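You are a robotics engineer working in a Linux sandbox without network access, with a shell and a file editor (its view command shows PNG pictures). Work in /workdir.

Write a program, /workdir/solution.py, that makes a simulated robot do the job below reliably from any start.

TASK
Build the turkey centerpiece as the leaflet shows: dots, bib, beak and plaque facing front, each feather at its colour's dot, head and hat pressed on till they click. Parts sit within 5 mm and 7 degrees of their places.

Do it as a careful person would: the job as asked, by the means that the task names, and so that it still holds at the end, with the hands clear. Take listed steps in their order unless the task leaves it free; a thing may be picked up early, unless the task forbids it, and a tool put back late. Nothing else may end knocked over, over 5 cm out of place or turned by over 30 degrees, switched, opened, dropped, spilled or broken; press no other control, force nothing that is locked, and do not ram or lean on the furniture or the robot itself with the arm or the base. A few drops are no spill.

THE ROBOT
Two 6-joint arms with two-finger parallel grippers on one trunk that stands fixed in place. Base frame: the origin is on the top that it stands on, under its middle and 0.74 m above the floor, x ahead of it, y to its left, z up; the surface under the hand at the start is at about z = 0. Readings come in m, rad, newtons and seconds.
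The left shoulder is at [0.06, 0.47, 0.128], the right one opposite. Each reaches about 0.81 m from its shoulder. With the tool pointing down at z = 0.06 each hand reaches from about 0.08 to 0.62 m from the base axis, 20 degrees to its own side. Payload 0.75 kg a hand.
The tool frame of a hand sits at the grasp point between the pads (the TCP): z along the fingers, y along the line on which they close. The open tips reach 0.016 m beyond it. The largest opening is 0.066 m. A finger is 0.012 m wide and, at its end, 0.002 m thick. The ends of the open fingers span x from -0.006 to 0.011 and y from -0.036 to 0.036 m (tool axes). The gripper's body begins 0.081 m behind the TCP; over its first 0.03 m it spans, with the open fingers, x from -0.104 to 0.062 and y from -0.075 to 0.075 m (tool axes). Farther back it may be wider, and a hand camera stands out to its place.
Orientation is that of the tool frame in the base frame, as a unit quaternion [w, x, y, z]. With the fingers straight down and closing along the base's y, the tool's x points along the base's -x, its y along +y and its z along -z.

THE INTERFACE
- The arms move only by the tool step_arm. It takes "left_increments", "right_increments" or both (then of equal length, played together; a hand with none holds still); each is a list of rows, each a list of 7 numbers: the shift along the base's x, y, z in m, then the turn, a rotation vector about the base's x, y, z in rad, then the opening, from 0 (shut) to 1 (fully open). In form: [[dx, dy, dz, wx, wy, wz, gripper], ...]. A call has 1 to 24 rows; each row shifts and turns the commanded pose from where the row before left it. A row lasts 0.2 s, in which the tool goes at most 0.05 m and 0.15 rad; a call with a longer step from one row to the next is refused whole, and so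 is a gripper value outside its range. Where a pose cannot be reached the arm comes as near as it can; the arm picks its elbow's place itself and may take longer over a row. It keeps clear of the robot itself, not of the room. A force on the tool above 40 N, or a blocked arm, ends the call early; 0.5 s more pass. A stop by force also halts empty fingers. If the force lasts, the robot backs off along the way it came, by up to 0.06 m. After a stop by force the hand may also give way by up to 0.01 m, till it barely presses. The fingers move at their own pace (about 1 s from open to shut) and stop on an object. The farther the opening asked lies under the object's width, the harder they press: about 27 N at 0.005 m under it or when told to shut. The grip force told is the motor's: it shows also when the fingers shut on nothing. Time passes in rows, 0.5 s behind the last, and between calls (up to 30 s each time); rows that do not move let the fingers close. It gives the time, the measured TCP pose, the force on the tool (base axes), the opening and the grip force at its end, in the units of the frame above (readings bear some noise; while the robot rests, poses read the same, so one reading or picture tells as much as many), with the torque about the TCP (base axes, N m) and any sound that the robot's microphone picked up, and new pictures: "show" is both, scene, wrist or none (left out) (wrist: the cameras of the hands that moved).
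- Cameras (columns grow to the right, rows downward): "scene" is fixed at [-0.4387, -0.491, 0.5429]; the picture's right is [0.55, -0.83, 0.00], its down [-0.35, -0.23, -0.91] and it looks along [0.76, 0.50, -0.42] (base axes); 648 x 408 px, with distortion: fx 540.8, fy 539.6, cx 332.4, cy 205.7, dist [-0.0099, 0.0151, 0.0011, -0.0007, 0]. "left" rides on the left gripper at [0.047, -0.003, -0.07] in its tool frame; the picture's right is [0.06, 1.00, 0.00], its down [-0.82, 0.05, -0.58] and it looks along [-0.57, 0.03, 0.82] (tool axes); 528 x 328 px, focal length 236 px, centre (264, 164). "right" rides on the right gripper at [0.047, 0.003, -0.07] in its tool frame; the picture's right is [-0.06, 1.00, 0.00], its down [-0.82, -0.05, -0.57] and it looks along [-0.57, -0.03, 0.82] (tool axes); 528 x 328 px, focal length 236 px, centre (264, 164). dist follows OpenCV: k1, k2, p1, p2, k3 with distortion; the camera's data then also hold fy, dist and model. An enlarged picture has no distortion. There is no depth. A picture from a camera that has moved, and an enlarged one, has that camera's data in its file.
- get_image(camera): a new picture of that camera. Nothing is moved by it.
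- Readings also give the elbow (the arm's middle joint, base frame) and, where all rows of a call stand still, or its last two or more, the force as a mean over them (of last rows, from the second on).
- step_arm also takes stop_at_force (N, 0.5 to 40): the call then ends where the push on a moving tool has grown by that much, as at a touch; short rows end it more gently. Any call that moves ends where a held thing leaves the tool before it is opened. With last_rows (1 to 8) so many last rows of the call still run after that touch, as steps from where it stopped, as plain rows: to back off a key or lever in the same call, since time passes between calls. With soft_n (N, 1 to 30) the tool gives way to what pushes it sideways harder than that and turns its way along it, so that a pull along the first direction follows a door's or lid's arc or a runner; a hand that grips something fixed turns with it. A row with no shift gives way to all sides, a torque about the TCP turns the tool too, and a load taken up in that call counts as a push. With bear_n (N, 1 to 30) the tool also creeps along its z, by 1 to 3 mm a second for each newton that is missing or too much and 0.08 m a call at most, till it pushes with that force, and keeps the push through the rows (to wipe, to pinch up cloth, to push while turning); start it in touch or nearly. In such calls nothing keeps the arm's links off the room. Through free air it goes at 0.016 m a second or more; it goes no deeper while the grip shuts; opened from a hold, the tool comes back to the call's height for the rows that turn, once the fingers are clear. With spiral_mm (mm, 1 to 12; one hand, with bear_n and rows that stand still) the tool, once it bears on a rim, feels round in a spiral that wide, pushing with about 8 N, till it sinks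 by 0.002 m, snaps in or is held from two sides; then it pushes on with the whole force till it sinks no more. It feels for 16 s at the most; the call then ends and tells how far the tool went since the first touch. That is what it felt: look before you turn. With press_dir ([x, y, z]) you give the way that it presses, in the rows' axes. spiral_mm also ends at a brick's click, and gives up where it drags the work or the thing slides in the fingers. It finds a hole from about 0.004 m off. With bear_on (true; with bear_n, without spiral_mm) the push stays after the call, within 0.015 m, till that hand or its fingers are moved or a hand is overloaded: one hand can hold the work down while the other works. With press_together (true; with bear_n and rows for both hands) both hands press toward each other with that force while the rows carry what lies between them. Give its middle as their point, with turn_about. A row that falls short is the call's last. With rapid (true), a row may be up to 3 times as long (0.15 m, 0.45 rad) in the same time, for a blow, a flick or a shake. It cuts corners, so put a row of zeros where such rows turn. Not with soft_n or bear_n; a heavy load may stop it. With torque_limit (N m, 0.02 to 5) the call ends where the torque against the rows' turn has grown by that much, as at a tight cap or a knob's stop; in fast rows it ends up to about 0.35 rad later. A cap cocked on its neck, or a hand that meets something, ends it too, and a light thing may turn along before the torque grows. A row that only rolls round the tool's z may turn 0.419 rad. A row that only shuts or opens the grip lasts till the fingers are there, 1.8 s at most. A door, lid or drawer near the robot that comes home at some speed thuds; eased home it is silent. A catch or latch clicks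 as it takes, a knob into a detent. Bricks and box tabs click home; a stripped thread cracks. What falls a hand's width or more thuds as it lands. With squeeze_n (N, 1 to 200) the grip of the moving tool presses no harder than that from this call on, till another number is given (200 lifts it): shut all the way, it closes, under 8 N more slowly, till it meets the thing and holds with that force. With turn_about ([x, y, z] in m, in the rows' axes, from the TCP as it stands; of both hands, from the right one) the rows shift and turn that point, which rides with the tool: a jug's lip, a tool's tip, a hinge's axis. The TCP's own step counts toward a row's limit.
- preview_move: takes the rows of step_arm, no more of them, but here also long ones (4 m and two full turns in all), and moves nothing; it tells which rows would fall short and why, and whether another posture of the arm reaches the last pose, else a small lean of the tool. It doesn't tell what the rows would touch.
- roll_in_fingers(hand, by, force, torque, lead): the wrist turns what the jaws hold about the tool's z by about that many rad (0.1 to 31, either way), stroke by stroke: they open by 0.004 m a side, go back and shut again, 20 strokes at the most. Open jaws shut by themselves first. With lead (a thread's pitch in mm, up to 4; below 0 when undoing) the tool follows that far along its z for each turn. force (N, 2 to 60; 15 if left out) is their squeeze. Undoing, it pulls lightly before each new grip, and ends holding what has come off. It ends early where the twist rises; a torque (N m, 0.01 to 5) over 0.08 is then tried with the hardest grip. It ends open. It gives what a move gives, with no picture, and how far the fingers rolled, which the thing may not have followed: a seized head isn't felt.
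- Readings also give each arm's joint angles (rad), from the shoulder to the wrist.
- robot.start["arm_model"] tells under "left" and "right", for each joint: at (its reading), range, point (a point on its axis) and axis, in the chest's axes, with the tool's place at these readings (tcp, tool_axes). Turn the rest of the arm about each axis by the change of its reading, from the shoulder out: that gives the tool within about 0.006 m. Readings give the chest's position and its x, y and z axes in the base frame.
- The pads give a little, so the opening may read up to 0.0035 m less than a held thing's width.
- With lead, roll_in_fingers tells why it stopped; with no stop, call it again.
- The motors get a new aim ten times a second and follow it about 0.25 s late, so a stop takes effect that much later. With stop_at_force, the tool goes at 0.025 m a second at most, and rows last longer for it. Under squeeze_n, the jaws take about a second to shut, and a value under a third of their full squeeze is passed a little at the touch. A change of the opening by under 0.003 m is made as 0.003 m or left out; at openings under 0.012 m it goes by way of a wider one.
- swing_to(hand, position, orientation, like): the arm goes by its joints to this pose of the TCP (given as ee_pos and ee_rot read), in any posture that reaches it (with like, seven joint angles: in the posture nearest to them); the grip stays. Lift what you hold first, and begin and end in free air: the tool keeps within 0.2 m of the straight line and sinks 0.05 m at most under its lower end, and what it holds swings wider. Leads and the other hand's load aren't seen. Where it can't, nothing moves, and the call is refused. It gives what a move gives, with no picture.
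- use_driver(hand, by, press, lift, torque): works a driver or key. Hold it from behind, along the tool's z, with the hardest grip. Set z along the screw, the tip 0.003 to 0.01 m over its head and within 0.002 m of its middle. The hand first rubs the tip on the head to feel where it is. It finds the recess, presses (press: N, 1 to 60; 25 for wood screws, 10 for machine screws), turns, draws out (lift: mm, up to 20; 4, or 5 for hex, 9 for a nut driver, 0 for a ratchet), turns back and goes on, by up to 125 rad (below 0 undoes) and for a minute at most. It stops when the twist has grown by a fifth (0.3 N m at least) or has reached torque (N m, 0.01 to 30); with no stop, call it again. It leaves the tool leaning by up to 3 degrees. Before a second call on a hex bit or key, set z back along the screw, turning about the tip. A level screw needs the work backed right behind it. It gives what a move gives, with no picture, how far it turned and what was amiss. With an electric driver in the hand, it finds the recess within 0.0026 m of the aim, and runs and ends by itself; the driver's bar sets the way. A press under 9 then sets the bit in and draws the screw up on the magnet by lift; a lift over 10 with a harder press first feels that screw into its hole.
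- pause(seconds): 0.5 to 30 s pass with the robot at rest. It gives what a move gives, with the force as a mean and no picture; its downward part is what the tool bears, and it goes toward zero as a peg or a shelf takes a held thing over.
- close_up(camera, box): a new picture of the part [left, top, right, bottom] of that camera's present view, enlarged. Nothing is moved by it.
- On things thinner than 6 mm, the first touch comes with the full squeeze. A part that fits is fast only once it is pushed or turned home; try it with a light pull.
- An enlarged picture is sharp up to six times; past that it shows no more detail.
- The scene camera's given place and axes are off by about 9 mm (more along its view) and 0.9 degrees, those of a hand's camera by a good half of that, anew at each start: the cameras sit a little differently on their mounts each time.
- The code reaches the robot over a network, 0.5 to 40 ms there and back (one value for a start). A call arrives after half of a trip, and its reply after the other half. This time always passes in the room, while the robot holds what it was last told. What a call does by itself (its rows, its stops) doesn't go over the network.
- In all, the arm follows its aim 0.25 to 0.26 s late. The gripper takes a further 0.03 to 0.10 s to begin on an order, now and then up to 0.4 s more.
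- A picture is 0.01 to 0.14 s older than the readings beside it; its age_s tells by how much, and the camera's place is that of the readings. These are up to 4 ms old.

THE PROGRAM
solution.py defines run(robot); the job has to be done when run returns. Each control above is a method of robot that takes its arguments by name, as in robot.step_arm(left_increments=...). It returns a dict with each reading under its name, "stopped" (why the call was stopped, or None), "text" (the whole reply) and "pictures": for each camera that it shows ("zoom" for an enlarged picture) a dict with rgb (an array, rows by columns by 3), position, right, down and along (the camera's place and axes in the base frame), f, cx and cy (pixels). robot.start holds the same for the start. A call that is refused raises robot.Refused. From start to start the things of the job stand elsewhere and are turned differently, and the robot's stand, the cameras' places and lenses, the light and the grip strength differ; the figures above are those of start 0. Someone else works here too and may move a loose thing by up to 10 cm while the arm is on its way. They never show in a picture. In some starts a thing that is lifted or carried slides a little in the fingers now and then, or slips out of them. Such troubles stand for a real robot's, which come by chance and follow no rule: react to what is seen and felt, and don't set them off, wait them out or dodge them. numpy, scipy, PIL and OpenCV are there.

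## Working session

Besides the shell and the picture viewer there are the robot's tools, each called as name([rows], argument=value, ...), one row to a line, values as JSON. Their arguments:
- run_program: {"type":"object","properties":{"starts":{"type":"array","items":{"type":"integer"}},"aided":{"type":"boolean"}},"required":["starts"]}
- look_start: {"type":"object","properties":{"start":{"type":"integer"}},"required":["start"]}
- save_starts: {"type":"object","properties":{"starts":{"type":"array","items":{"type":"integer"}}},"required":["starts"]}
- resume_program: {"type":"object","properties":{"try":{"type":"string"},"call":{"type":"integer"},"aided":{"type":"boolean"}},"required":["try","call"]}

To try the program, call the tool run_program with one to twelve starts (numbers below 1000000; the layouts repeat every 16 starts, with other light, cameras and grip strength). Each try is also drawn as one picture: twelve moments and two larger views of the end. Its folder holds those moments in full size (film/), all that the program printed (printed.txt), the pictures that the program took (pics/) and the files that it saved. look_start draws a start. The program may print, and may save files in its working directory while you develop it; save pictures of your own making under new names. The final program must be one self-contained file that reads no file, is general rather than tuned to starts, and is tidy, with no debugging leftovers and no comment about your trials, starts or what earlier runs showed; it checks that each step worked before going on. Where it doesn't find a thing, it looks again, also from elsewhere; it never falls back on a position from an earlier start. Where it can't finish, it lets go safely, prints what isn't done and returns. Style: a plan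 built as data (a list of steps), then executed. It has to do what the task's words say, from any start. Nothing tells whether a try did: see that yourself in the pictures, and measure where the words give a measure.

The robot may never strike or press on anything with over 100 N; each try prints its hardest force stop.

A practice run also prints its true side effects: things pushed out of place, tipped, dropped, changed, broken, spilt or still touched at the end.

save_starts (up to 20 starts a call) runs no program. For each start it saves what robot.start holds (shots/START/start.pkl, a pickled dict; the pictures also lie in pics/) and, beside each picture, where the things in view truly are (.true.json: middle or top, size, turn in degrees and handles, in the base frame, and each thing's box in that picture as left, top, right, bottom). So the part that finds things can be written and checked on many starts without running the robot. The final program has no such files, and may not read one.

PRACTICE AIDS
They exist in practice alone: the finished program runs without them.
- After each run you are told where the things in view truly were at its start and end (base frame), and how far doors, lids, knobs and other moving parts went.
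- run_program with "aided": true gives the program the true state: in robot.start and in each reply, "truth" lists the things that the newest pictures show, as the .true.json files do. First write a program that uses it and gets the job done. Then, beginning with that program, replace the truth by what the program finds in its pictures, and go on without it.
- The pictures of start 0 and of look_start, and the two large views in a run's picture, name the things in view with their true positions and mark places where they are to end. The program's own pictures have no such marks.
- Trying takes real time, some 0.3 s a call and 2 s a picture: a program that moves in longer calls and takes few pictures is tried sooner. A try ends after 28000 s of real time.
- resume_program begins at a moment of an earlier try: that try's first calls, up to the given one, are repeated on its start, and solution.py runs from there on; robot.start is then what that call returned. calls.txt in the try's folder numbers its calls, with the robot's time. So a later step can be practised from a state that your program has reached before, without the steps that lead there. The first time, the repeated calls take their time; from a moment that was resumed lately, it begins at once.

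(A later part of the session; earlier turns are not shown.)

run_program(starts=[120,121,122,123,124,125,126,127,128,129,130,131], aided=true)

```text
start 120: the program ran to its end; ended at 1323 s after 627 calls; force stops 0; side effects: none; picture: runs/043_start120/film.png
truly, at the start (base frame, m): turkey plinth middle [0.262, 0.149, 0.016], turned 2.0 degrees; tail fan middle [0.365, -0.26, 0.041], turned -80.0 degrees; purple feather middle [0.396, 0.469, 0.066], turned -61.0 degrees; red feather middle [0.332, 0.398, 0.066], turned -61.0 degrees; orange feather middle [0.272, 0.507, 0.066], turned -61.0 degrees; yellow feather middle [0.425, 0.414, 0.066], turned -61.0 degrees; green feather middle [0.362, 0.344, 0.066], turned -61.0 degrees; teal feather middle [0.366, 0.523, 0.066], turned -61.0 degrees; pink feather middle [0.302, 0.452, 0.066], turned -61.0 degrees; turkey body middle [0.49, -0.011, 0.045], turned -4.0 degrees; thanks plaque middle [0.178, -0.153, 0.018], turned -54.0 degrees; turkey head middle [0.267, -0.194, 0.021], turned -114.0 degrees; pilgrim hat middle [0.165, -0.368, 0.014], turned -115.0 degrees; feather holder middle [0.356, 0.447, 0.013], turned -61.0 degrees; brown tempera bottle middle [0.705, -0.44, 0.071], turned 0.0 degrees; yellow tempera bottle middle [0.685, -0.35, 0.071], turned 0.0 degrees
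truly, at the end (base frame, m): turkey plinth middle [0.312, 0.047, 0.016], turned 31.0 degrees; tail fan middle [0.283, 0.095, 0.062], turned 31.0 degrees; purple feather middle [0.205, 0.05, 0.087], turned -149.0 degrees; red feather middle [0.224, 0.061, 0.115], turned -149.0 degrees; orange feather middle [0.251, 0.076, 0.133], turned 31.0 degrees; yellow feather middle [0.285, 0.097, 0.14], turned 31.0 degrees; green feather middle [0.315, 0.115, 0.133], turned 31.0 degrees; teal feather middle [0.342, 0.131, 0.115], turned 31.0 degrees; pink feather middle [0.361, 0.142, 0.087], turned 31.0 degrees; turkey body middle [0.313, 0.046, 0.066], turned 31.0 degrees; thanks plaque middle [0.343, -0.004, 0.039], turned 31.0 degrees; turkey head middle [0.316, 0.042, 0.126], turned 31.0 degrees; pilgrim hat middle [0.313, 0.046, 0.154], turned 98.0 degrees; feather holder middle [0.354, 0.447, 0.013], turned -61.0 degrees; turkey leaflet middle [0.626, 0.44, 0.133], turned -78.0 degrees
The turkey is built.
OK fan 0.2/0/0 yel 2.8/0/3 gre 2.7/0/3 ora 2.3/0/3 red 2.7/0/3 pur 2.5/0/3 tea 3.2/0/3 pin 2.5/0/3 bod 1.1/0/0 hea 1.0/0/0 hat 0.7/0/0 pla 0.4/0/0

start 121: the program ran to its end; ended at 1417 s after 649 calls; force stops 0; side effects: none; picture: runs/043_start121/film.png
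truly, at the start (base frame, m): turkey plinth middle [0.196, -0.021, 0.016], turned 152.0 degrees; tail fan middle [0.46, -0.201, 0.041], turned -126.0 degrees; purple feather middle [0.446, 0.264, 0.066], turned -87.0 degrees; red feather middle [0.358, 0.229, 0.066], turned -87.0 degrees; orange feather middle [0.352, 0.353, 0.066], turned -87.0 degrees; yellow feather middle [0.45, 0.202, 0.066], turned -87.0 degrees; green feather middle [0.361, 0.167, 0.066], turned -87.0 degrees; teal feather middle [0.443, 0.326, 0.066], turned -87.0 degrees; pink feather middle [0.355, 0.291, 0.066], turned -87.0 degrees; turkey body middle [0.192, -0.19, 0.045], turned -78.0 degrees; thanks plaque middle [0.084, -0.301, 0.018], turned -56.0 degrees; pilgrim hat middle [0.298, -0.354, 0.014], turned 129.0 degrees; feather holder middle [0.402, 0.262, 0.013], turned -87.0 degrees; turkey leaflet middle [0.618, 0.199, 0.133], turned -87.0 degrees; red tempera bottle middle [0.705, -0.36, 0.071], turned 0.0 degrees; yellow tempera bottle middle [0.685, -0.45, 0.071], turned 0.0 degrees
truly, at the end (base frame, m): turkey plinth middle [0.263, 0.024, 0.016], turned 26.0 degrees; tail fan middle [0.238, 0.073, 0.062], turned 26.0 degrees; purple feather middle [0.157, 0.033, 0.087], turned -154.0 degrees; red feather middle [0.176, 0.043, 0.115], turned -154.0 degrees; orange feather middle [0.204, 0.057, 0.133], turned 26.0 degrees; yellow feather middle [0.24, 0.075, 0.14], turned 26.0 degrees; green feather middle [0.271, 0.09, 0.133], turned 26.0 degrees; teal feather middle [0.299, 0.104, 0.115], turned 26.0 degrees; pink feather middle [0.319, 0.114, 0.087], turned 26.0 degrees; turkey body middle [0.264, 0.022, 0.066], turned 26.0 degrees; thanks plaque middle [0.289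, -0.03, 0.039], turned 26.0 degrees; turkey head middle [0.266, 0.018, 0.126], turned 26.0 degrees; feather holder middle [0.401, 0.262, 0.013], turned -87.0 degrees; yellow tempera bottle middle [0.685, -0.45, 0.071], turned 0.0 degrees
Setback at 'turn the plinth to where both hands reach it': the plinth is not where it was.
The turkey is built.
OK fan 1.4/0/0 yel 1.8/0/3 gre 1.1/0/3 ora 3.6/0/3 red 4.1/0/3 pur 3.2/0/3 tea 1.6/0/3 pin 1.6/0/3 bod 0.5/0/0 hea 0.3/0/0 hat 0.3/0/0 pla 0.3/0/0

start 122: the program ran to its end; ended at 1329 s after 601 calls; force stops 0; side effects: none; picture: runs/043_start122/film.png
truly, at the start (base frame, m): turkey plinth middle [0.299, -0.017, 0.016], turned 54.0 degrees; tail fan middle [0.505, -0.274, 0.041], turned -109.0 degrees; purple feather middle [0.271, 0.317, 0.066], turned -64.0 degrees; red feather middle [0.203, 0.25, 0.066], turned -64.0 degrees; orange feather middle [0.149, 0.361, 0.066], turned -64.0 degrees; yellow feather middle [0.298, 0.261, 0.066], turned -64.0 degrees; green feather middle [0.231, 0.194, 0.066], turned -64.0 degrees; teal feather middle [0.243, 0.373, 0.066], turned -64.0 degrees; pink feather middle [0.176, 0.305, 0.066], turned -64.0 degrees; turkey body middle [0.078, -0.308, 0.045], turned 72.0 degrees; thanks plaque middle [0.298, -0.366, 0.018], turned -82.0 degrees; turkey head middle [0.372, -0.34, 0.021], turned -174.0 degrees; pilgrim hat middle [0.346, -0.526, 0.014], turned -58.0 degrees; feather holder middle [0.23, 0.297, 0.013], turned -64.0 degrees
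truly, at the end (base frame, m): turkey plinth middle [0.304, 0.051, 0.016], turned 31.0 degrees; tail fan middle [0.275, 0.099, 0.062], turned 31.0 degrees; purple feather middle [0.197, 0.053, 0.087], turned -149.0 degrees; red feather middle [0.216, 0.064, 0.115], turned -149.0 degrees; orange feather middle [0.243, 0.08, 0.133], turned 31.0 degrees; yellow feather middle [0.277, 0.1, 0.14], turned 31.0 degrees; green feather middle [0.307, 0.118, 0.133], turned 31.0 degrees; teal feather middle [0.333, 0.134, 0.115], turned 31.0 degrees; pink feather middle [0.352, 0.147, 0.087], turned -149.0 degrees; turkey body middle [0.305, 0.049, 0.066], turned 31.0 degrees; thanks plaque middle [0.335, 0.0, 0.039], turned 31.0 degrees; turkey leaflet middle [0.567, 0.354, 0.133], turned -87.0 degrees; feather holder middle [0.229, 0.297, 0.013], turned -64.0 degrees
The turkey is built.
OK fan 0.2/0/0 yel 2.2/0/3 gre 2.1/0/3 ora 2.3/0/3 red 2.9/0/3 pur 2.4/0/3 tea 1.8/0/3 pin 2.7/0/3 bod 0.5/0/0 hea 0.5/0/0 hat 0.3/0/0 pla 0.4/0/0

start 123: the program ran to its end; ended at 1972 s after 896 calls; force stops 1, the hardest at 41 N; side effects: none; picture: runs/043_start123/film.png
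truly, at the start (base frame, m): turkey plinth middle [0.385, 0.011, 0.016], turned -77.0 degrees; tail fan middle [0.503, -0.245, 0.041], turned -59.0 degrees; purple feather middle [0.344, 0.302, 0.066], turned -72.0 degrees; red feather middle [0.269, 0.244, 0.066], turned -72.0 degrees; orange feather middle [0.23, 0.362, 0.066], turned -72.0 degrees; yellow feather middle [0.364, 0.243, 0.066], turned -72.0 degrees; green feather middle [0.288, 0.185, 0.066], turned -72.0 degrees; teal feather middle [0.325, 0.361, 0.066], turned -72.0 degrees; pink feather middle [0.249, 0.303, 0.066], turned -72.0 degrees; turkey body middle [0.302, -0.232, 0.045], turned 175.0 degrees; thanks plaque middle [0.175, -0.262, 0.018], turned -77.0 degrees; turkey head middle [0.262, -0.351, 0.021], turned -50.0 degrees; pilgrim hat middle [0.399, -0.365, 0.014], turned 63.0 degrees; feather holder middle [0.302, 0.288, 0.013], turned -72.0 degrees; turkey leaflet middle [0.659, 0.281, 0.133], turned -88.0 degrees
truly, at the end (base frame, m): turkey plinth middle [0.279, 0.037, 0.016], turned 25.0 degrees; tail fan middle [0.255, 0.087, 0.062], turned 25.0 degrees; purple feather middle [0.173, 0.049, 0.087], turned -155.0 degrees; red feather middle [0.193, 0.058, 0.115], turned -155.0 degrees; orange feather middle [0.221, 0.071, 0.133], turned 25.0 degrees; yellow feather middle [0.257, 0.089, 0.14], turned 25.0 degrees; green feather middle [0.289, 0.104, 0.133], turned 25.0 degrees; teal feather middle [0.316, 0.117, 0.115], turned 25.0 degrees; pink feather middle [0.337, 0.127, 0.087], turned 25.0 degrees; turkey body middle [0.28, 0.035, 0.066], turned 25.0 degrees; thanks plaque middle [0.305, -0.018, 0.039], turned 25.0 degrees; turkey head middle [0.282, 0.031, 0.126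], turned 25.0 degrees; pilgrim hat middle [0.28, 0.035, 0.154], turned 109.0 degrees; feather holder middle [0.302, 0.288, 0.013], turned -72.0 degrees
Setback at 'set the hat on': the right arm was stopped: stopped in row 3 (right hand): the force on the tool passed its limit at 41 N (the readings are from after the stop); the commanded pose is now the measured one.
Setback at 'look the turkey over': out of place: plaque.
Setback at 'look the turkey over': the right arm was stopped: stopped in row 6 (right hand): the held thing left the tool; the commanded pose is now the measured one.
Setback at 'look the turkey over': the plaque is nowhere to be seen.
Setback at 'look the turkey over': the plaque is nowhere to be seen.
Setback at 'look the turkey over': the plaque is nowhere to be seen.
Setback at 'look the turkey over': the plaque is nowhere to be seen.
Not done: look the turkey over
OK fan 0.8/0/0 yel 2.1/0/3 gre 2.4/0/3 ora 3.2/0/3 red 3.3/0/3 pur 2.6/0/3 tea 1.8/0/3 pin 2.5/0/3 bod 0.5/0/0 hea 0.4/0/0 hat 0.3/0/0 pla 0.9/0/0

start 124: the program ran to its end; ended at 1430 s after 668 calls; force stops 0; side effects: none; picture: runs/043_start124/film.png
truly, at the start (base frame, m): turkey plinth middle [0.387, -0.028, 0.016], turned -103.0 degrees; tail fan middle [0.559, -0.243, 0.041], turned -93.0 degrees; purple feather middle [0.479, 0.301, 0.066], turned -83.0 degrees; red feather middle [0.393, 0.26, 0.066], turned -83.0 degrees; orange feather middle [0.379, 0.383, 0.066], turned -83.0 degrees; yellow feather middle [0.486, 0.239, 0.066], turned -83.0 degrees; green feather middle [0.4, 0.198, 0.066], turned -83.0 degrees; teal feather middle [0.472, 0.362, 0.066], turned -83.0 degrees; pink feather middle [0.386, 0.321, 0.066], turned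 -83.0 degrees; turkey body middle [0.246, -0.222, 0.045], turned -93.0 degrees; thanks plaque middle [0.147, -0.259, 0.018], turned -88.0 degrees; turkey head middle [0.389, -0.277, 0.021], turned -108.0 degrees; pilgrim hat middle [0.335, -0.494, 0.014], turned 51.0 degrees; feather holder middle [0.434, 0.296, 0.013], turned -83.0 degrees; turkey leaflet middle [0.668, 0.263, 0.133], turned -90.0 degrees
truly, at the end (base frame, m): turkey plinth middle [0.312, 0.051, 0.016], turned 28.0 degrees; tail fan middle [0.286, 0.1, 0.062], turned 27.0 degrees; purple feather middle [0.206, 0.058, 0.087], turned 27.0 degrees; red feather middle [0.226, 0.069, 0.115], turned -153.0 degrees; orange feather middle [0.253, 0.083, 0.133], turned 27.0 degrees; yellow feather middle [0.288, 0.102, 0.14], turned 27.0 degrees; green feather middle [0.319, 0.118, 0.133], turned 27.0 degrees; teal feather middle [0.347, 0.132, 0.115], turned 27.0 degrees; pink feather middle [0.367, 0.142, 0.087], turned -153.0 degrees; turkey body middle [0.313, 0.049, 0.066], turned 27.0 degrees; thanks plaque middle [0.34, -0.002, 0.039], turned 27.0 degrees; turkey head middle [0.315, 0.045, 0.126], turned 27.0 degrees; pilgrim hat middle [0.313, 0.049, 0.154], turned -171.0 degrees; feather holder middle [0.434, 0.296, 0.013], turned -83.0 degrees
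Setback at 'stand the plaque in the plinth': the right arm was stopped: stopped in row 6 (right hand): the held thing left the tool; the commanded pose is now the measured one.
The turkey is built.
OK fan 0.5/-1/0 yel 2.8/-1/3 gre 2.6/-1/3 ora 2.0/-1/3 red 1.7/-1/3 pur 2.0/-1/3 tea 3.2/-1/3 pin 3.2/-1/3 bod 0.5/-1/0 hea 0.4/-1/0 hat 0.3/0/0 pla 0.2/-1/0

start 125: the program ran to its end; ended at 1347 s after 621 calls; force stops 0; side effects: none; picture: runs/043_start125/film.png
truly, at the start (base frame, m): turkey plinth middle [0.362, -0.168, 0.016], turned -7.0 degrees; tail fan middle [0.382, -0.379, 0.041], turned -93.0 degrees; purple feather middle [0.405, 0.208, 0.066], turned -93.0 degrees; red feather middle [0.313, 0.181, 0.066], turned -93.0 degrees; orange feather middle [0.319, 0.305, 0.066], turned -93.0 degrees; yellow feather middle [0.402, 0.146, 0.066], turned -93.0 degrees; green feather middle [0.31, 0.119, 0.066], turned -93.0 degrees; teal feather middle [0.408, 0.27, 0.066], turned -93.0 degrees; pink feather middle [0.316, 0.243, 0.066], turned -93.0 degrees; turkey body middle [0.231, -0.478, 0.045], turned -168.0 degrees; thanks plaque middle [0.187, -0.289, 0.018], turned -125.0 degrees; turkey head middle [0.249, -0.399, 0.021], turned -93.0 degrees; pilgrim hat middle [0.317, -0.503, 0.014], turned 31.0 degrees; turkey leaflet middle [0.59, 0.329, 0.133], turned -81.0 degrees; feather holder middle [0.36, 0.21, 0.013], turned -93.0 degrees; yellow tempera bottle middle [0.685, -0.5, 0.071], turned 0.0 degrees
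truly, at the end (base frame, m): turkey plinth middle [0.237, -0.03, 0.016], turned 19.0 degrees; tail fan middle [0.219, 0.023, 0.062], turned 19.0 degrees; purple feather middle [0.133, -0.006, 0.087], turned -161.0 degrees; red feather middle [0.154, 0.001, 0.115], turned -161.0 degrees; orange feather middle [0.183, 0.011, 0.133], turned -161.0 degrees; yellow feather middle [0.221, 0.024, 0.14], turned 19.0 degrees; green feather middle [0.254, 0.035, 0.133], turned 19.0 degrees; teal feather middle [0.283, 0.046, 0.115], turned 19.0 degrees; pink feather middle [0.305, 0.052, 0.087], turned 19.0 degrees; turkey body middle [0.237, -0.032, 0.066], turned 19.0 degrees; thanks plaque middle [0.256, -0.086, 0.039], turned 19.0 degrees; turkey head middle [0.239, -0.036, 0.126], turned 18.0 degrees; pilgrim hat middle [0.237, -0.032, 0.154], turned -52.0 degrees; turkey leaflet middle [0.59, 0.329, 0.133], turned -81.0 degrees; yellow tempera bottle middle [0.685, -0.5, 0.071], turned 0.0 degrees
The turkey is built.
OK fan 0.2/0/0 yel 2.5/0/3 gre 2.2/0/3 ora 2.7/0/3 red 2.6/0/3 pur 2.2/0/3 tea 2.6/0/3 pin 2.6/0/3 bod 0.9/0/0 hea 0.6/-1/0 hat 0.7/0/0 pla 0.9/0/0

start 126: the program ran to its end; ended at 1228 s after 504 calls; force stops 0; side effects: none; picture: runs/043_start126/film.png
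truly, at the start (base frame, m): turkey plinth middle [0.242, 0.034, 0.016], turned 35.0 degrees; tail fan middle [0.469, -0.286, 0.041], turned -80.0 degrees; purple feather middle [0.423, 0.352, 0.066], turned -82.0 degrees; red feather middle [0.338, 0.309, 0.066], turned -82.0 degrees; orange feather middle [0.321, 0.432, 0.066], turned -82.0 degrees; yellow feather middle [0.432, 0.291, 0.066], turned -82.0 degrees; green feather middle [0.347, 0.248, 0.066], turned -82.0 degrees; teal feather middle [0.414, 0.414, 0.066], turned -82.0 degrees; pink feather middle [0.33, 0.37, 0.066], turned -82.0 degrees; turkey body middle [0.465, 0.097, 0.045], turned 55.0 degrees; thanks plaque middle [0.253, -0.287, 0.018], turned -117.0 degrees; turkey head middle [0.347, -0.186, 0.021], turned -80.0 degrees; pilgrim hat middle [0.407, -0.357, 0.014], turned -84.0 degrees; feather holder middle [0.379, 0.346, 0.013], turned -82.0 degrees; turkey leaflet middle [0.682, 0.333, 0.133], turned -84.0 degrees
truly, at the end (base frame, m): turkey plinth middle [0.309, 0.047, 0.016], turned 30.0 degrees; tail fan middle [0.281, 0.095, 0.062], turned 30.0 degrees; purple feather middle [0.202, 0.05, 0.087], turned -150.0 degrees; red feather middle [0.222, 0.061, 0.115], turned -150.0 degrees; orange feather middle [0.248, 0.076, 0.133], turned -150.0 degrees; yellow feather middle [0.283, 0.096, 0.14], turned 30.0 degrees; green feather middle [0.313, 0.114, 0.133], turned 30.0 degrees; teal feather middle [0.34, 0.13, 0.115], turned 30.0 degrees; pink feather middle [0.359, 0.141, 0.087], turned 30.0 degrees; turkey body middle [0.534, -0.005, 0.026], turned -51.0 degrees; thanks plaque middle [0.253, -0.287, 0.018], turned -117.0 degrees; turkey head middle [0.347, -0.186,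 0.021], turned -80.0 degrees; pilgrim hat middle [0.407, -0.357, 0.014], turned -84.0 degrees; feather holder middle [0.378, 0.346, 0.013], turned -82.0 degrees
Setback at 'stand the body in the plinth': the body is not where it was.
Setback at 'stand the body in the plinth': no hand can stand the body up.
Setback at 'stand the body in the plinth': no hand can stand the body up.
Setback at 'stand the body in the plinth': no hand can stand the body up.
Setback at 'stand the body in the plinth': no hand can stand the body up.
Setback at 'stand the body in the plinth': no hand can stand the body up.
Not done: stand the body in the plinth; set the head on; press the head home; set the hat on; press the hat home; stand the plaque in the plinth; look the turkey over
BAD fan 0.5/0/0 yel 2.1/0/3 gre 1.9/0/3 ora 3.3/0/3 red 2.5/0/3 pur 2.7/0/3 tea 2.5/0/3 pin 2.0/0/3 **bod 232.9/-81/77 **hea 252.6/-110/0 **hat 436.8/0/0 **pla 295.6/-147/0

start 127: the program ran to its end; ended at 1392 s after 648 calls; force stops 0; side effects: none; picture: runs/043_start127/film.png
truly, at the start (base frame, m): turkey plinth middle [0.323, -0.11, 0.016], turned 49.0 degrees; tail fan middle [0.359, -0.391, 0.041], turned -96.0 degrees; purple feather middle [0.373, 0.255, 0.066], turned -55.0 degrees; red feather middle [0.317, 0.178, 0.066], turned -55.0 degrees; orange feather middle [0.246, 0.279, 0.066], turned -55.0 degrees; yellow feather middle [0.409, 0.204, 0.066], turned -55.0 degrees; green feather middle [0.353, 0.127, 0.066], turned -55.0 degrees; teal feather middle [0.338, 0.306, 0.066], turned -55.0 degrees; pink feather middle [0.282, 0.229, 0.066], turned -55.0 degrees; turkey body middle [0.493, -0.372, 0.045], turned 27.0 degrees; thanks plaque middle [0.185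, -0.322, 0.018], turned -105.0 degrees; turkey head middle [0.262, -0.4, 0.021], turned -70.0 degrees; pilgrim hat middle [0.302, -0.512, 0.014], turned 167.0 degrees; feather holder middle [0.337, 0.229, 0.013], turned -55.0 degrees; turkey leaflet middle [0.654, 0.21, 0.133], turned -92.0 degrees
truly, at the end (base frame, m): turkey plinth middle [0.234, 0.013, 0.016], turned 21.0 degrees; tail fan middle [0.213, 0.065, 0.062], turned 21.0 degrees; purple feather middle [0.128, 0.033, 0.087], turned -159.0 degrees; red feather middle [0.149, 0.041, 0.115], turned 21.0 degrees; orange feather middle [0.178, 0.052, 0.133], turned -159.0 degrees; yellow feather middle [0.211, 0.065, 0.14], turned 21.0 degrees; green feather middle [0.248, 0.079, 0.133], turned 21.0 degrees; teal feather middle [0.277, 0.09, 0.115], turned 21.0 degrees; pink feather middle [0.297, 0.099, 0.087], turned 21.0 degrees; turkey body middle [0.234, 0.011, 0.066], turned 21.0 degrees; thanks plaque middle [0.255, -0.043, 0.039], turned 21.0 degrees; turkey head middle [0.236, 0.006, 0.126], turned 21.0 degrees; pilgrim hat middle [0.235, 0.01, 0.155], turned -9.0 degrees; yellow tempera bottle middle [0.685, -0.5, 0.071], turned 0.0 degrees; brown tempera bottle middle [0.705, -0.59, 0.071], turned 0.0 degrees
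Setback at 'stand the body in the plinth': the body is not where it was.
The turkey is built.
OK fan 1.0/0/0 yel 3.0/0/3 gre 1.8/0/3 ora 3.3/0/3 red 3.5/0/3 pur 3.3/0/3 tea 2.0/0/3 pin 2.3/0/3 bod 1.0/0/0 hea 0.8/0/1 hat 1.6/0/1 pla 0.5/0/0

start 128: the program ran to its end; ended at 1312 s after 596 calls; force stops 0; side effects: none; picture: runs/043_start128/film.png
truly, at the start (base frame, m): turkey plinth middle [0.206, 0.073, 0.016], turned 35.0 degrees; tail fan middle [0.428, -0.274, 0.041], turned -85.0 degrees; purple feather middle [0.451, 0.388, 0.066], turned -106.0 degrees; red feather middle [0.356, 0.384, 0.066], turned -106.0 degrees; orange feather middle [0.391, 0.503, 0.066], turned -106.0 degrees; yellow feather middle [0.434, 0.329, 0.066], turned -106.0 degrees; green feather middle [0.339, 0.324, 0.066], turned -106.0 degrees; teal feather middle [0.469, 0.448, 0.066], turned -106.0 degrees; pink feather middle [0.373, 0.443, 0.066], turned -106.0 degrees; turkey body middle [0.488, -0.025, 0.045], turned -89.0 degrees; thanks plaque middle [0.203, -0.305, 0.018], turned 108.0 degrees; turkey head middle [0.321, -0.241, 0.021], turned -143.0 degrees; pilgrim hat middle [0.455, -0.403, 0.014], turned 169.0 degrees; feather holder middle [0.408, 0.401, 0.013], turned -106.0 degrees; turkey leaflet middle [0.682, 0.276, 0.133], turned -99.0 degrees
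truly, at the end (base frame, m): turkey plinth middle [0.309, 0.05, 0.016], turned 31.0 degrees; tail fan middle [0.279, 0.098, 0.062], turned 31.0 degrees; purple feather middle [0.201, 0.052, 0.087], turned 31.0 degrees; red feather middle [0.221, 0.063, 0.115], turned -149.0 degrees; orange feather middle [0.247, 0.079, 0.133], turned -149.0 degrees; yellow feather middle [0.282, 0.099, 0.14], turned 31.0 degrees; green feather middle [0.312, 0.118, 0.133], turned 31.0 degrees; teal feather middle [0.338, 0.134, 0.115], turned 31.0 degrees; pink feather middle [0.357, 0.145, 0.087], turned 31.0 degrees; turkey body middle [0.31, 0.049, 0.066], turned 31.0 degrees; thanks plaque middle [0.34, -0.001, 0.039], turned 31.0 degrees; turkey head middle [0.312, 0.045, 0.126], turned 30.0 degrees; pilgrim hat middle [0.31, 0.049, 0.154], turned -53.0 degrees; feather holder middle [0.408, 0.401, 0.013], turned -106.0 degrees
The turkey is built.
OK fan 1.2/0/0 yel 2.2/0/3 gre 2.7/0/3 ora 3.3/0/3 red 2.9/0/3 pur 3.3/0/3 tea 2.5/0/3 pin 1.9/0/3 bod 1.1/0/0 hea 1.1/-1/0 hat 0.7/0/0 pla 0.4/0/0

start 129: the program ran to its end; ended at 1404 s after 637 calls; force stops 0; side effects: none; picture: runs/043_start129/film.png
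truly, at the start (base frame, m): turkey plinth middle [0.353, 0.12, 0.016], turned -122.0 degrees; tail fan middle [0.411, -0.227, 0.041], turned -81.0 degrees; purple feather middle [0.322, 0.404, 0.066], turned -83.0 degrees; red feather middle [0.236, 0.362, 0.066], turned -83.0 degrees; orange feather middle [0.217, 0.479, 0.065], turned -83.0 degrees; yellow feather middle [0.329, 0.342, 0.066], turned -83.0 degrees; green feather middle [0.243, 0.301, 0.066], turned -83.0 degrees; teal feather middle [0.315, 0.465, 0.066], turned -83.0 degrees; pink feather middle [0.23, 0.418, 0.066], turned -83.0 degrees; turkey body middle [0.468, -0.095, 0.045], turned -152.0 degrees; thanks plaque middle [0.234, -0.115, 0.018], turned -124.0 degrees; turkey head middle [0.325, -0.114, 0.021], turned -76.0 degrees; pilgrim hat middle [0.308, -0.264, 0.014], turned -33.0 degrees; feather holder middle [0.277, 0.398, 0.013], turned -83.0 degrees; yellow tempera bottle middle [0.735, -0.35, 0.071], turned 0.0 degrees; brown tempera bottle middle [0.755, -0.44, 0.071], turned 0.0 degrees
truly, at the end (base frame, m): turkey plinth middle [0.337, 0.069, 0.016], turned 30.0 degrees; tail fan middle [0.309, 0.117, 0.062], turned 30.0 degrees; purple feather middle [0.23, 0.073, 0.087], turned -150.0 degrees; red feather middle [0.25, 0.083, 0.115], turned -150.0 degrees; orange feather middle [0.276, 0.099, 0.133], turned 30.0 degrees; yellow feather middle [0.311, 0.118, 0.14], turned 30.0 degrees; green feather middle [0.342, 0.136, 0.133], turned 30.0 degrees; teal feather middle [0.369, 0.151, 0.115], turned 30.0 degrees; pink feather middle [0.388, 0.162, 0.087], turned 30.0 degrees; turkey body middle [0.338, 0.067, 0.066], turned 30.0 degrees; thanks plaque middle [0.367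, 0.017, 0.039], turned 30.0 degrees; turkey head middle [0.34, 0.063, 0.126], turned 30.0 degrees; pilgrim hat middle [0.338, 0.067, 0.154], turned 0.0 degrees; feather holder middle [0.276, 0.399, 0.013], turned -83.0 degrees; turkey leaflet middle [0.636, 0.509, 0.133], turned -81.0 degrees
The turkey is built.
OK fan 0.5/0/0 yel 2.1/0/3 gre 2.8/0/3 ora 2.8/0/3 red 2.5/0/3 pur 2.5/0/3 tea 3.0/0/3 pin 2.5/0/3 bod 0.5/0/0 hea 0.5/0/0 hat 0.3/0/0 pla 0.0/0/0

start 130: the program ran to its end; ended at 1479 s after 691 calls; force stops 0; side effects: none; picture: runs/043_start130/film.png
truly, at the start (base frame, m): turkey plinth middle [0.262, -0.075, 0.016], turned 177.0 degrees; tail fan middle [0.376, -0.269, 0.041], turned -85.0 degrees; purple feather middle [0.371, 0.201, 0.066], turned -118.0 degrees; red feather middle [0.277, 0.216, 0.066], turned -118.0 degrees; orange feather middle [0.336, 0.325, 0.066], turned -118.0 degrees; yellow feather middle [0.341, 0.146, 0.066], turned -118.0 degrees; green feather middle [0.247, 0.162, 0.066], turned -118.0 degrees; teal feather middle [0.4, 0.255, 0.066], turned -118.0 degrees; pink feather middle [0.306, 0.271, 0.066], turned -118.0 degrees; turkey body middle [0.524, -0.294, 0.045], turned 156.0 degrees; thanks plaque middle [0.163, -0.338, 0.018], turned -75.0 degrees; turkey head middle [0.265, -0.228, 0.021], turned -22.0 degrees; pilgrim hat middle [0.268, -0.367, 0.014], turned 84.0 degrees; feather holder middle [0.331, 0.222, 0.013], turned -118.0 degrees; turkey leaflet middle [0.621, 0.215, 0.133], turned -88.0 degrees; red tempera bottle middle [0.705, -0.41, 0.071], turned 0.0 degrees
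truly, at the end (base frame, m): turkey plinth middle [0.226, -0.026, 0.016], turned 20.0 degrees; tail fan middle [0.206, 0.027, 0.062], turned 20.0 degrees; purple feather middle [0.121, -0.004, 0.087], turned -160.0 degrees; red feather middle [0.142, 0.003, 0.115], turned 20.0 degrees; orange feather middle [0.171, 0.014, 0.133], turned -160.0 degrees; yellow feather middle [0.208, 0.028, 0.14], turned 20.0 degrees; green feather middle [0.241, 0.039, 0.133], turned 20.0 degrees; teal feather middle [0.27, 0.05, 0.115], turned 20.0 degrees; pink feather middle [0.291, 0.058, 0.087], turned 20.0 degrees; turkey body middle [0.226, -0.027, 0.066], turned 20.0 degrees; thanks plaque middle [0.246, -0.082, 0.039], turned 20.0 degrees; turkey head middle [0.227, -0.032, 0.127], turned 20.0 degrees; pilgrim hat middle [0.225, -0.027, 0.155], turned 1.0 degrees; yellow tempera bottle middle [0.685, -0.5, 0.071], turned 0.0 degrees
The turkey is built.
OK fan 0.9/0/0 yel 1.9/0/3 gre 1.3/0/3 ora 3.0/0/3 red 3.2/0/3 pur 2.7/0/3 tea 1.6/0/3 pin 1.8/0/3 bod 1.5/0/0 hea 1.6/0/2 hat 2.2/0/2 pla 0.6/0/0

start 131: the program ran to its end; ended at 1467 s after 673 calls; force stops 0; side effects: none; picture: runs/043_start131/film.png
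truly, at the start (base frame, m): turkey plinth middle [0.385, -0.014, 0.016], turned -147.0 degrees; tail fan middle [0.484, -0.274, 0.041], turned -53.0 degrees; purple feather middle [0.335, 0.385, 0.066], turned -88.0 degrees; red feather middle [0.246, 0.351, 0.066], turned -88.0 degrees; orange feather middle [0.242, 0.475, 0.066], turned -88.0 degrees; yellow feather middle [0.337, 0.323, 0.066], turned -88.0 degrees; green feather middle [0.248, 0.289, 0.066], turned -88.0 degrees; teal feather middle [0.333, 0.447, 0.066], turned -88.0 degrees; pink feather middle [0.244, 0.413, 0.066], turned -88.0 degrees; turkey body middle [0.127, 0.042, 0.045], turned 53.0 degrees; thanks plaque middle [0.224, -0.174, 0.018], turned -85.0 degrees; turkey head middle [0.27, -0.331, 0.021], turned -95.0 degrees; pilgrim hat middle [0.383, -0.369, 0.014], turned -119.0 degrees; turkey leaflet middle [0.537, 0.367, 0.133], turned -90.0 degrees; feather holder middle [0.29, 0.384, 0.013], turned -88.0 degrees; yellow tempera bottle middle [0.735, -0.4, 0.071], turned 0.0 degrees
truly, at the end (base frame, m): turkey plinth middle [0.309, 0.048, 0.016], turned 25.0 degrees; tail fan middle [0.285, 0.098, 0.062], turned 26.0 degrees; purple feather middle [0.203, 0.059, 0.087], turned 26.0 degrees; red feather middle [0.223, 0.068, 0.115], turned -154.0 degrees; orange feather middle [0.251, 0.082, 0.133], turned 26.0 degrees; yellow feather middle [0.283, 0.097, 0.14], turned 26.0 degrees; green feather middle [0.319, 0.115, 0.133], turned 26.0 degrees; teal feather middle [0.346, 0.129, 0.115], turned 26.0 degrees; pink feather middle [0.366, 0.138, 0.087], turned -154.0 degrees; turkey body middle [0.31, 0.046, 0.066], turned 25.0 degrees; thanks plaque middle [0.335, -0.007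, 0.039], turned 25.0 degrees; turkey head middle [0.312, 0.042, 0.126], turned 25.0 degrees; pilgrim hat middle [0.31, 0.046, 0.154], turned 122.0 degrees; turkey leaflet middle [0.537, 0.367, 0.133], turned -90.0 degrees; feather holder middle [0.29, 0.384, 0.013], turned -88.0 degrees
The turkey is built.
OK fan 0.8/1/0 yel 3.0/1/3 gre 2.4/1/3 ora 3.2/1/3 red 3.9/1/3 pur 3.2/1/3 tea 2.6/1/3 pin 2.1/1/3 bod 0.5/0/0 hea 0.4/0/0 hat 0.3/0/0 pla 0.9/0/0
```

```bash
cd /workdir && awk '/== set the hat on/{f=1} f' runs/043_start123/dev.txt | cut -c1-190 | head -150
```

```text
[518] == set the hat on t 1142 cpu 50
[522]    recheck sup 0.95 [-1.1 -1.7  0.6 -0.3  0.2  0.5] lean 0.4/0
[524]    recheck sup 0.97 [-0.   0.3  0.2  0.2  0.2  0.4] lean 0.4/0
[526]  took hat right lean 20 op 24.1
[530]  bring hat n 56 z 50 tilt 0
[534]    cmp l sup 0.85 0.78 [ 1.1  1.9 -1.8  0.2  1.4 -1.2] 
[537]    cmp l sup 0.94 0.72 [ 0.4  0.   0.2 -0.2 -0.4 -0.1] 
[538]    cmp r sup 0.00 0.81 [-0.  -0.  -0.   0.1 -0.2  0.5] UNCOUNTED
[538]    lined True [ 1.6  0.9 16.5] hat [279, 35, 170] y-173.0 t0 head [282, 29, 126] y25.0 t0
[557] !! SETBACK in bear_down : the right arm was stopped: stopped in row 3 (right hand): the force on the tool passed its limit at 41 N (the readings are from after the stop); the commanded
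[565]  bring hat n 39 z 167 tilt 17
[569]    cmp l sup 0.89 0.77 [-1.8 -0.2  1.7 -1.   3.   0.3] 
[573]    cmp l sup 0.92 0.83 [ 0.1 -0.4 -0.5  0.1  0.4 -0.1] 
[574]    cmp r sup 0.00 0.71 [ 0.  -0.   0.   0.1 -0.1  0.4] UNCOUNTED
[574]    lined True [-2.8 -0.9 22.5] hat [277, 33, 176] y110.0 t3 head [282, 29, 126] y25.0 t0
[585]  bear True right [-0.1  0.7  1.4]
[585]  insert hat IN [-0.1  0.8  1.4  0.1 -0.1  0.3] hat [279, 34, 155] y109.0 t0
[589]    plinth sup 0.74 [ 0.2 -0.4 -0. ]
[590]    cmp l sup 0.94 0.78 [-0.3 -0.1  0.2 -0.6  0.9 -1.7] 
[590]  examine hat [-0.3 -0.1  0.2 -0.6  0.9 -1.7] hat [280, 34, 154] y109.0 t0
[590] == press the hat home t 1290 cpu 59
[590] == stand the plaque in the plinth t 1290 cpu 59
[596]    recheck sup 1.00 [1.8 0.1 2.3 0.1 0.  0.4] lean 0.1/0
[598]    recheck sup 1.00 [ 0.  -0.2  0.1  0.   0.  -0.1] lean 0.1/0
[600]  took plaque right lean 20 op 10.9
[603]  bring plaque n 29 z 50 tilt 0
[607]    cmp l sup 0.65 0.92 [-2.4 -1.9 -1.6 -2.9  0.8 -0.1] 
[610]    cmp l sup 0.73 0.88 [-0.5 -0.1 -1.   0.2  0.1  0.4] 
[611]    cmp r sup 0.48 0.81 [ 0.3  0.1  0.4 -0.1 -0.  -0.1] 
[622]  insert plaque IN [ 3.7 -0.5  2.6 -0.  -0.7 -0. ] plaque [308, -17, 45] y25.0 t6
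[626]    plinth sup 0.80 [ 0.7  1.8 -0.1]
[627]    cmp l sup 0.75 0.69 0.69 [ 0.1 -1.   2.5  0.2 -4.7 -0.4] 
[627]  examine plaque [ 0.1 -1.   2.5  0.2 -4.7 -0.4] plaque [307, -16, 45] y25.0 t6
[627] == look the turkey over t 1375 cpu 61
[633]    plinth sup 0.73 [0.4 0.6 0.1]
[634]    cmp r sup 0.72 0.80 [-0.5 -0.   0.1 -0.3  0.1  0.3] 
[634]  examine fan [-0.5 -0.   0.1 -0.3  0.1  0.3] fan [255, 87, 62] y25.0 t0
[635]    cmp r sup 0.80 0.84 [ 2.  -0.5  0.5  0.2  1.2 -1.2] 
[637]    cmp r sup 0.65 0.92 [-1.3 -0.6  0.5 -0.6  0.8 -0.9] 
[637]  examine yellow feather [ 0.7 -1.1  1.  -0.4  2.1 -2.1] yellow [257, 88, 140] y25.0 t3
[638]    cmp r sup 0.65 0.91 [-0.4 -0.3  1.9  1.9  2.8  1. ] 
[638]  examine green feather [-0.4 -0.3  1.9  1.9  2.8  1. ] green [289, 103, 133] y25.0 t23
[639]    cmp r sup 0.66 0.85 [ 0.1  0.5  1.   0.8 -1.8 -0.4] 
[639]  examine orange feather [ 0.1  0.5  1.   0.8 -1.8 -0.4] orange [221, 71, 133] y25.0 t23
[640]    cmp r sup 0.66 0.96 [-0.   0.1  0.5 -1.4  0.7 -0.5] 
[640]  examine red feather [-0.   0.1  0.5 -1.4  0.7 -0.5] red [193, 58, 115] y-155.0 t43
[641]    cmp r sup 0.63 0.96 [-0.7 -0.8 -0.5 -1.6  0.5 -0.6] 
[641]  examine purple feather [-0.7 -0.8 -0.5 -1.6  0.5 -0.6] purple [173, 49, 87] y-155.0 t63
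[642]    cmp r sup 0.65 0.97 [-0.7 -0.3  1.2  0.7  2.5  2.3] 
[642]  examine teal feather [-0.7 -0.3  1.2  0.7  2.5  2.3] teal [316, 117, 115] y25.0 t43
[643]    cmp r sup 0.65 0.87 [-0.9 -0.1  1.   1.2  1.7  1.1] 
[643]  examine pink feather [-0.9 -0.1  1.   1.2  1.7  1.1] pink [337, 127, 87] y25.0 t63
[644]    cmp r sup 0.77 0.59 0.56 [-0.4  0.9 -0.5 -0.7  0.2  0. ] UNCOUNTED
[646]    cmp r sup 0.75 0.55 0.54 [0.2 0.1 1.4 0.5 0.1 0.4] UNCOUNTED
[646]  examine body [-0.2  0.9  0.9 -0.1  0.3  0.4] body [280, 35, 66] y25.0 t0
[647]    cmp r sup 0.58 0.89 [ 0.2 -1.1  0.3  0.  -0.3 -0.5] 
[647]  examine head [ 0.2 -1.2  0.5 -0.3 -0.4 -0.8] head [282, 31, 126] y25.0 t0
[648]    cmp r sup 0.88 0.66 0.67 [ 0.3  0.3 -0.2  1.2 -0.2  0.5] 
[648]  examine hat [-0.   0.2  0.1  0.6  0.6 -1.2] hat [280, 35, 154] y109.0 t0
[649]    cmp r sup 0.73 0.98 [ 4.4  2.6  4.5  1.5 -5.   0.6] 
[651]    cmp r sup 0.79 0.93 [ 0.3 -1.   1.1 -0.  -0.1 -0. ] 
[653]    cmp r sup 0.75 0.93 [ 0.2 -1.   0.8 -0.  -0.2 -0.4] 
[653]  examine plaque [ 4.8  0.6  6.4  1.5 -5.3  0.2] plaque [307, -16, 45] y25.0 t6
[653] !! SETBACK in do : out of place: plaque
[660]    recheck sup 1.00 [-0.4 -0.5  2.8 -0.1  0.1 -0.2] lean 5.4/6
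[662]    recheck sup 1.00 [ 0.4  0.3  0.3  0.  -0.  -0. ] lean 5.4/6
[665]  took plaque right lean 20 op 10.9
[666] !! SETBACK in do : the right arm was stopped: stopped in row 6 (right hand): the held thing left the tool; the commanded pose is now the measured one
[674]  identify plaque [ 0.31 -0.02] False sup -1.00
[726]  identify plaque [0.68 0.48] False sup -1.00
[733]  identify plaque [ 0.31 -0.02] False sup -1.00
[780]  identify plaque [ 0.31 -0.02] False sup -1.00
[807]  identify plaque [0.69 0.48] False sup -1.00
[817]  identify plaque [ 0.73 -0.52] False sup 0.24
[847]  identify plaque [ 0.31 -0.02] False sup -1.00
[873]  identify plaque [ 0.73 -0.51] False sup 0.26
[896] == take the hands away t 1972 cpu 88
[896] VERDICT OK fan 0.8/0/0 yel 2.1/0/3 gre 2.4/0/3 ora 3.2/0/3 red 3.3/0/3 pur 2.6/0/3 tea 1.8/0/3 pin 2.5/0/3 bod 0.5/0/0 hea 0.4/0/0 hat 0.3/0/0 pla 0.9/0/0
[896] cpu 88 s, wall 1492 s
```

```bash
cd /workdir && awk '/== stand the body/{f=1} f' runs/043_start126/dev.txt | cut -c1-190 | head -40; awk '/== stand the plaque/{f=1} f' runs/043_start124/dev.txt | cut -c1-190 | head -30
```

```text
[435] == stand the body in the plinth t 968 cpu 44
[440]    recheck sup 0.74 [ 1.6 -3.  -0.  -0.3 -0.1  0.2] lean 0.3/0
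[442]    recheck sup 0.67 [-0.4  0.5  0.6  0.1  0.1  0.2] lean 0.2/0
[448]  took body left lean 10 op 53.6
[450]  bring body n 17 z 54 tilt 0
[469]    felt 1.4 [0.3, 0.5, -0.9] body [497, 94, 46] y0.0 t1
[472]  set down [0.5  0.09]
[477] !! SETBACK in recheck : the body is not where it was
[489]  identify body [0.5  0.09] False sup 0.21
[492] !! SETBACK in do : no hand can stand the body up
[496] !! SETBACK in do : no hand can stand the body up
[498] !! SETBACK in do : no hand can stand the body up
[500] !! SETBACK in do : no hand can stand the body up
[502] !! SETBACK in do : no hand can stand the body up
[504] == take the hands away t 1228 cpu 179
[504] VERDICT BAD fan 0.5/0/0 yel 2.1/0/3 gre 1.9/0/3 ora 3.3/0/3 red 2.5/0/3 pur 2.7/0/3 tea 2.5/0/3 pin 2.0/0/3 **bod 232.9/-81/77 **hea 252.6/-110/0 **hat 436.8/0/0 **pla 295.6/-147/0
[504] cpu 179 s, wall 1011 s
[588] == stand the plaque in the plinth t 1277 cpu 53
[594]    recheck sup 1.00 [-0.9 -0.   2.4  0.1 -0.   0.1] lean 0.1/0
[597]    recheck sup 1.00 [-0.2 -0.6  0.4  0.  -0.   0. ] lean 0.2/0
[600]  took plaque right lean 20 op 10.9
[601] !! SETBACK in do : the right arm was stopped: stopped in row 6 (right hand): the held thing left the tool; the commanded pose is now the measured one
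[614]  identify plaque [ 0.15 -0.26] True sup 1.00
[617]    recheck sup 1.00 [-0.5 -0.2  2.5  0.1 -0.1 -0.1] lean 0.1/0
[619]    recheck sup 1.00 [-0.   0.   0.2 -0.  -0.   0. ] lean 0.1/0
[625]  took plaque right lean 40 op 10.9
[628]  bring plaque n 24 z 50 tilt 0
[632]    cmp l sup 0.79 0.96 [-1.1 -0.3 -2.9 -0.2  0.8  0.3] 
[635]    cmp l sup 0.67 0.93 [ 2.2 -0.3  1.5 -0.6 -0.  -0.2] 
[636]    cmp r sup 0.85 0.91 [ 0.1  0.1  0.2 -0.1 -0.  -0. ] 
[642]  insert plaque IN [ 0.6 -0.3  2.4  0.2 -0.1 -0.1] plaque [340, -2, 40] y28.0 t1
[646]    plinth sup 0.82 [-1.2 -0.2 -0.1]
[647]    cmp l sup 0.83 0.61 0.61 [ 0.5 -0.4  0.6 -0.4  0.4 -0.1] 
[647]  examine plaque [ 0.5 -0.4  0.6 -0.4  0.4 -0.1] plaque [340, -2, 39] y27.0 t0
[647] == look the turkey over t 1396 cpu 56
[654]    plinth sup 0.75 [ 1.4  0.7 -0.1]
[655]    cmp r sup 0.75 0.86 [-0.4 -0.2  0.  -0.4 -0.1 -0.2] 
[655]  examine fan [-0.4 -0.2  0.  -0.4 -0.1 -0.2] fan [286, 100, 62] y27.0 t0
[656]    cmp r sup 0.80 0.91 [ 0.4 -1.8 -0.6  3.2  2.2 -3.8] 
[656]  examine yellow feather [ 0.4 -1.8 -0.6  3.2  2.2 -3.8] yellow [288, 102, 140] y27.0 t3
[657]    cmp r sup 0.81 0.85 [-0.3  0.1  0.9  2.1  2.2  3.2] 
[657]  examine green feather [-0.3  0.1  0.9  2.1  2.2  3.2] green [319, 118, 133] y27.0 t23
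[658]    cmp r sup 0.83 0.74 [ 1.1 -1.5 -0.8  2.4 -2.1  0.8] 
[658]  examine orange feather [ 1.1 -1.5 -0.8  2.4 -2.1  0.8] orange [253, 83, 133] y27.0 t23
[659]    cmp r sup 0.87 0.93 [-0.9 -0.1  0.2 -1.7  2.2  1.9] 
[659]  examine red feather [-0.9 -0.1  0.2 -1.7  2.2  1.9] red [226, 69, 115] y-153.0 t43
[660]    cmp r sup 0.84 0.97 [ 0.6  0.2  0.3  0.6 -2.6  0.4] 
```

```bash
cd /workdir && cat dev/righting.py | cut -c1-220; sed -n 30,60p dev/core.py | cut -c1-220; grep -n "class Obstacles" -A32 src/20_solids.py
```

```text
# how often a lying body can be stood up with one hold
exec(open('/workdir/dev/core.py').read())
rng=np.random.default_rng(int(sys.argv[1]));res=[]
for n in range(16):
    st=pickle.load(open(f'/workdir/shots/{n}/start.pkl','rb'));room=Room(type('R',(),dict(start=st)))
    T={NAMES.get(t['name'],t['name']):t for f in glob.glob(f'/workdir/shots/{n}/pics/*.true.json') for t in json.load(open(f))['things']}
    for k in ('leaflet','holder','plaque','head','hat','body'):
        if k in T: room.things[k].put(shift(*T[k]['centre'][:2])@turn(EZ,T[k]['yaw']*DEG))
    pl=room.things['plinth'];pl.put(shift(.304,.051)@turn(EZ,31*DEG))
    for s in SEATS[:8]: room.things[s.part].put(s.goals(room)[0],room.things[s.base])
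    b=room.things['body']
    if not b.known: continue
    home=b.pose[:2,3];ob=Obstacles(room.standing([b]))
    for k in range(6):
        while True:
            p=home+(np.array([.3,-.05])-home)*rng.choice([0,rng.random()])+rng.normal(size=2)*.05
            tilt=rng.choice([77,97]);P=shift(*p,.0245)@turn(EZ,rng.uniform(-3.2,3.2))@turn(EX,tilt*DEG)@shift(z=-.039)
            S=carry(P,b.shape.skin);S[:,2]=np.maximum(S[:,2],.01)
            if ob.gap(S)>0: break
        b.put(P);r=[]
        for lean in (50,60,100):
            G=[g for g in pinches((0,0,39),52,ALL_ROUND,lean,11) if abs((P@g.pose)[2,1])<.3]
            opts=[(a,g,way_in(P@g.pose)) for a in room.arms for g in G]
            r.append(best_of(room,b,opts) is not None)
        res.append([tilt,*r])
res=np.array(res)
for t in (77,97): print(t,res[res[:,0]==t].mean(0),(res[:,0]==t).sum())
def arm_parts(r):
    return [p for o,P in r['arms'] for p in zip((hand_shape(round(o,4)),FOREARM,UPPER_ARM),P)]+[(POLE,np.eye(4)),(ARM_BASE,shift(.06,.47)),(ARM_BASE,shift(.06,-.47))]
def all_shapes():
    return {"plinth": plinth_shape(), "holder": holder_shape(), "leaflet": leaflet_shape(),"fan": fan_shape(), "plaque": plaque_shape(), "body": body_shape(), "head": head_shape(),"hat": hat_shape(), **{f"{c} feather": f
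76:class Obstacles:
77-    """The table top, the supplies along its far side and some placed shapes,
78-    ready for asking how near points come to them."""
79-
80-    def __init__(self, things):
81-        placed = [(solid, pose) for shape, pose in things for solid in shape.solids]
82-        self.centres = np.array([carry(pose, solid.centre) for solid, pose in placed])
83-        self.radii = np.array([solid.radius for solid, _ in placed])
84-        self.planes = [solid.planes @ inverse(pose) for solid, pose in placed]
85-
86-    def gap(self, points, enough=40 * MM):
87-        least = min(enough, points[:, 2].min(), np.maximum(FAR_SIDE - points[:, 0], points[:, 2] - SUPPLY_HEIGHT).min())
88-        outside = cdist(self.centres, points) - self.radii[:, None]
89-        for index in np.nonzero(outside.min(1) < least)[0]:
90-            near, planes = points[outside[index] < least], self.planes[index]
91-            if len(near):
92-                least = min(least, (near @ planes[:, :3].T + planes[:, 3]).max(1).min())
93-        return least
94-
95-
96-# The builders below take millimetres and give points in metres.
97-
98-def box(x, y, z):
99-    return np.array(list(itertools.product(x, y, z))) * MM
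100-
101-
102-def oblong(half_x, half_y, y=0.0, z=0.0):
103-    return np.array([[-half_x, y - half_y, z], [half_x, y - half_y, z],
104-                     [half_x, y + half_y, z], [-half_x, y + half_y, z]]) * MM
105-
106-
107-def ring(radius, z=0.0, count=24):
108-    angle = np.arange(count) * 2 * np.pi / count
```

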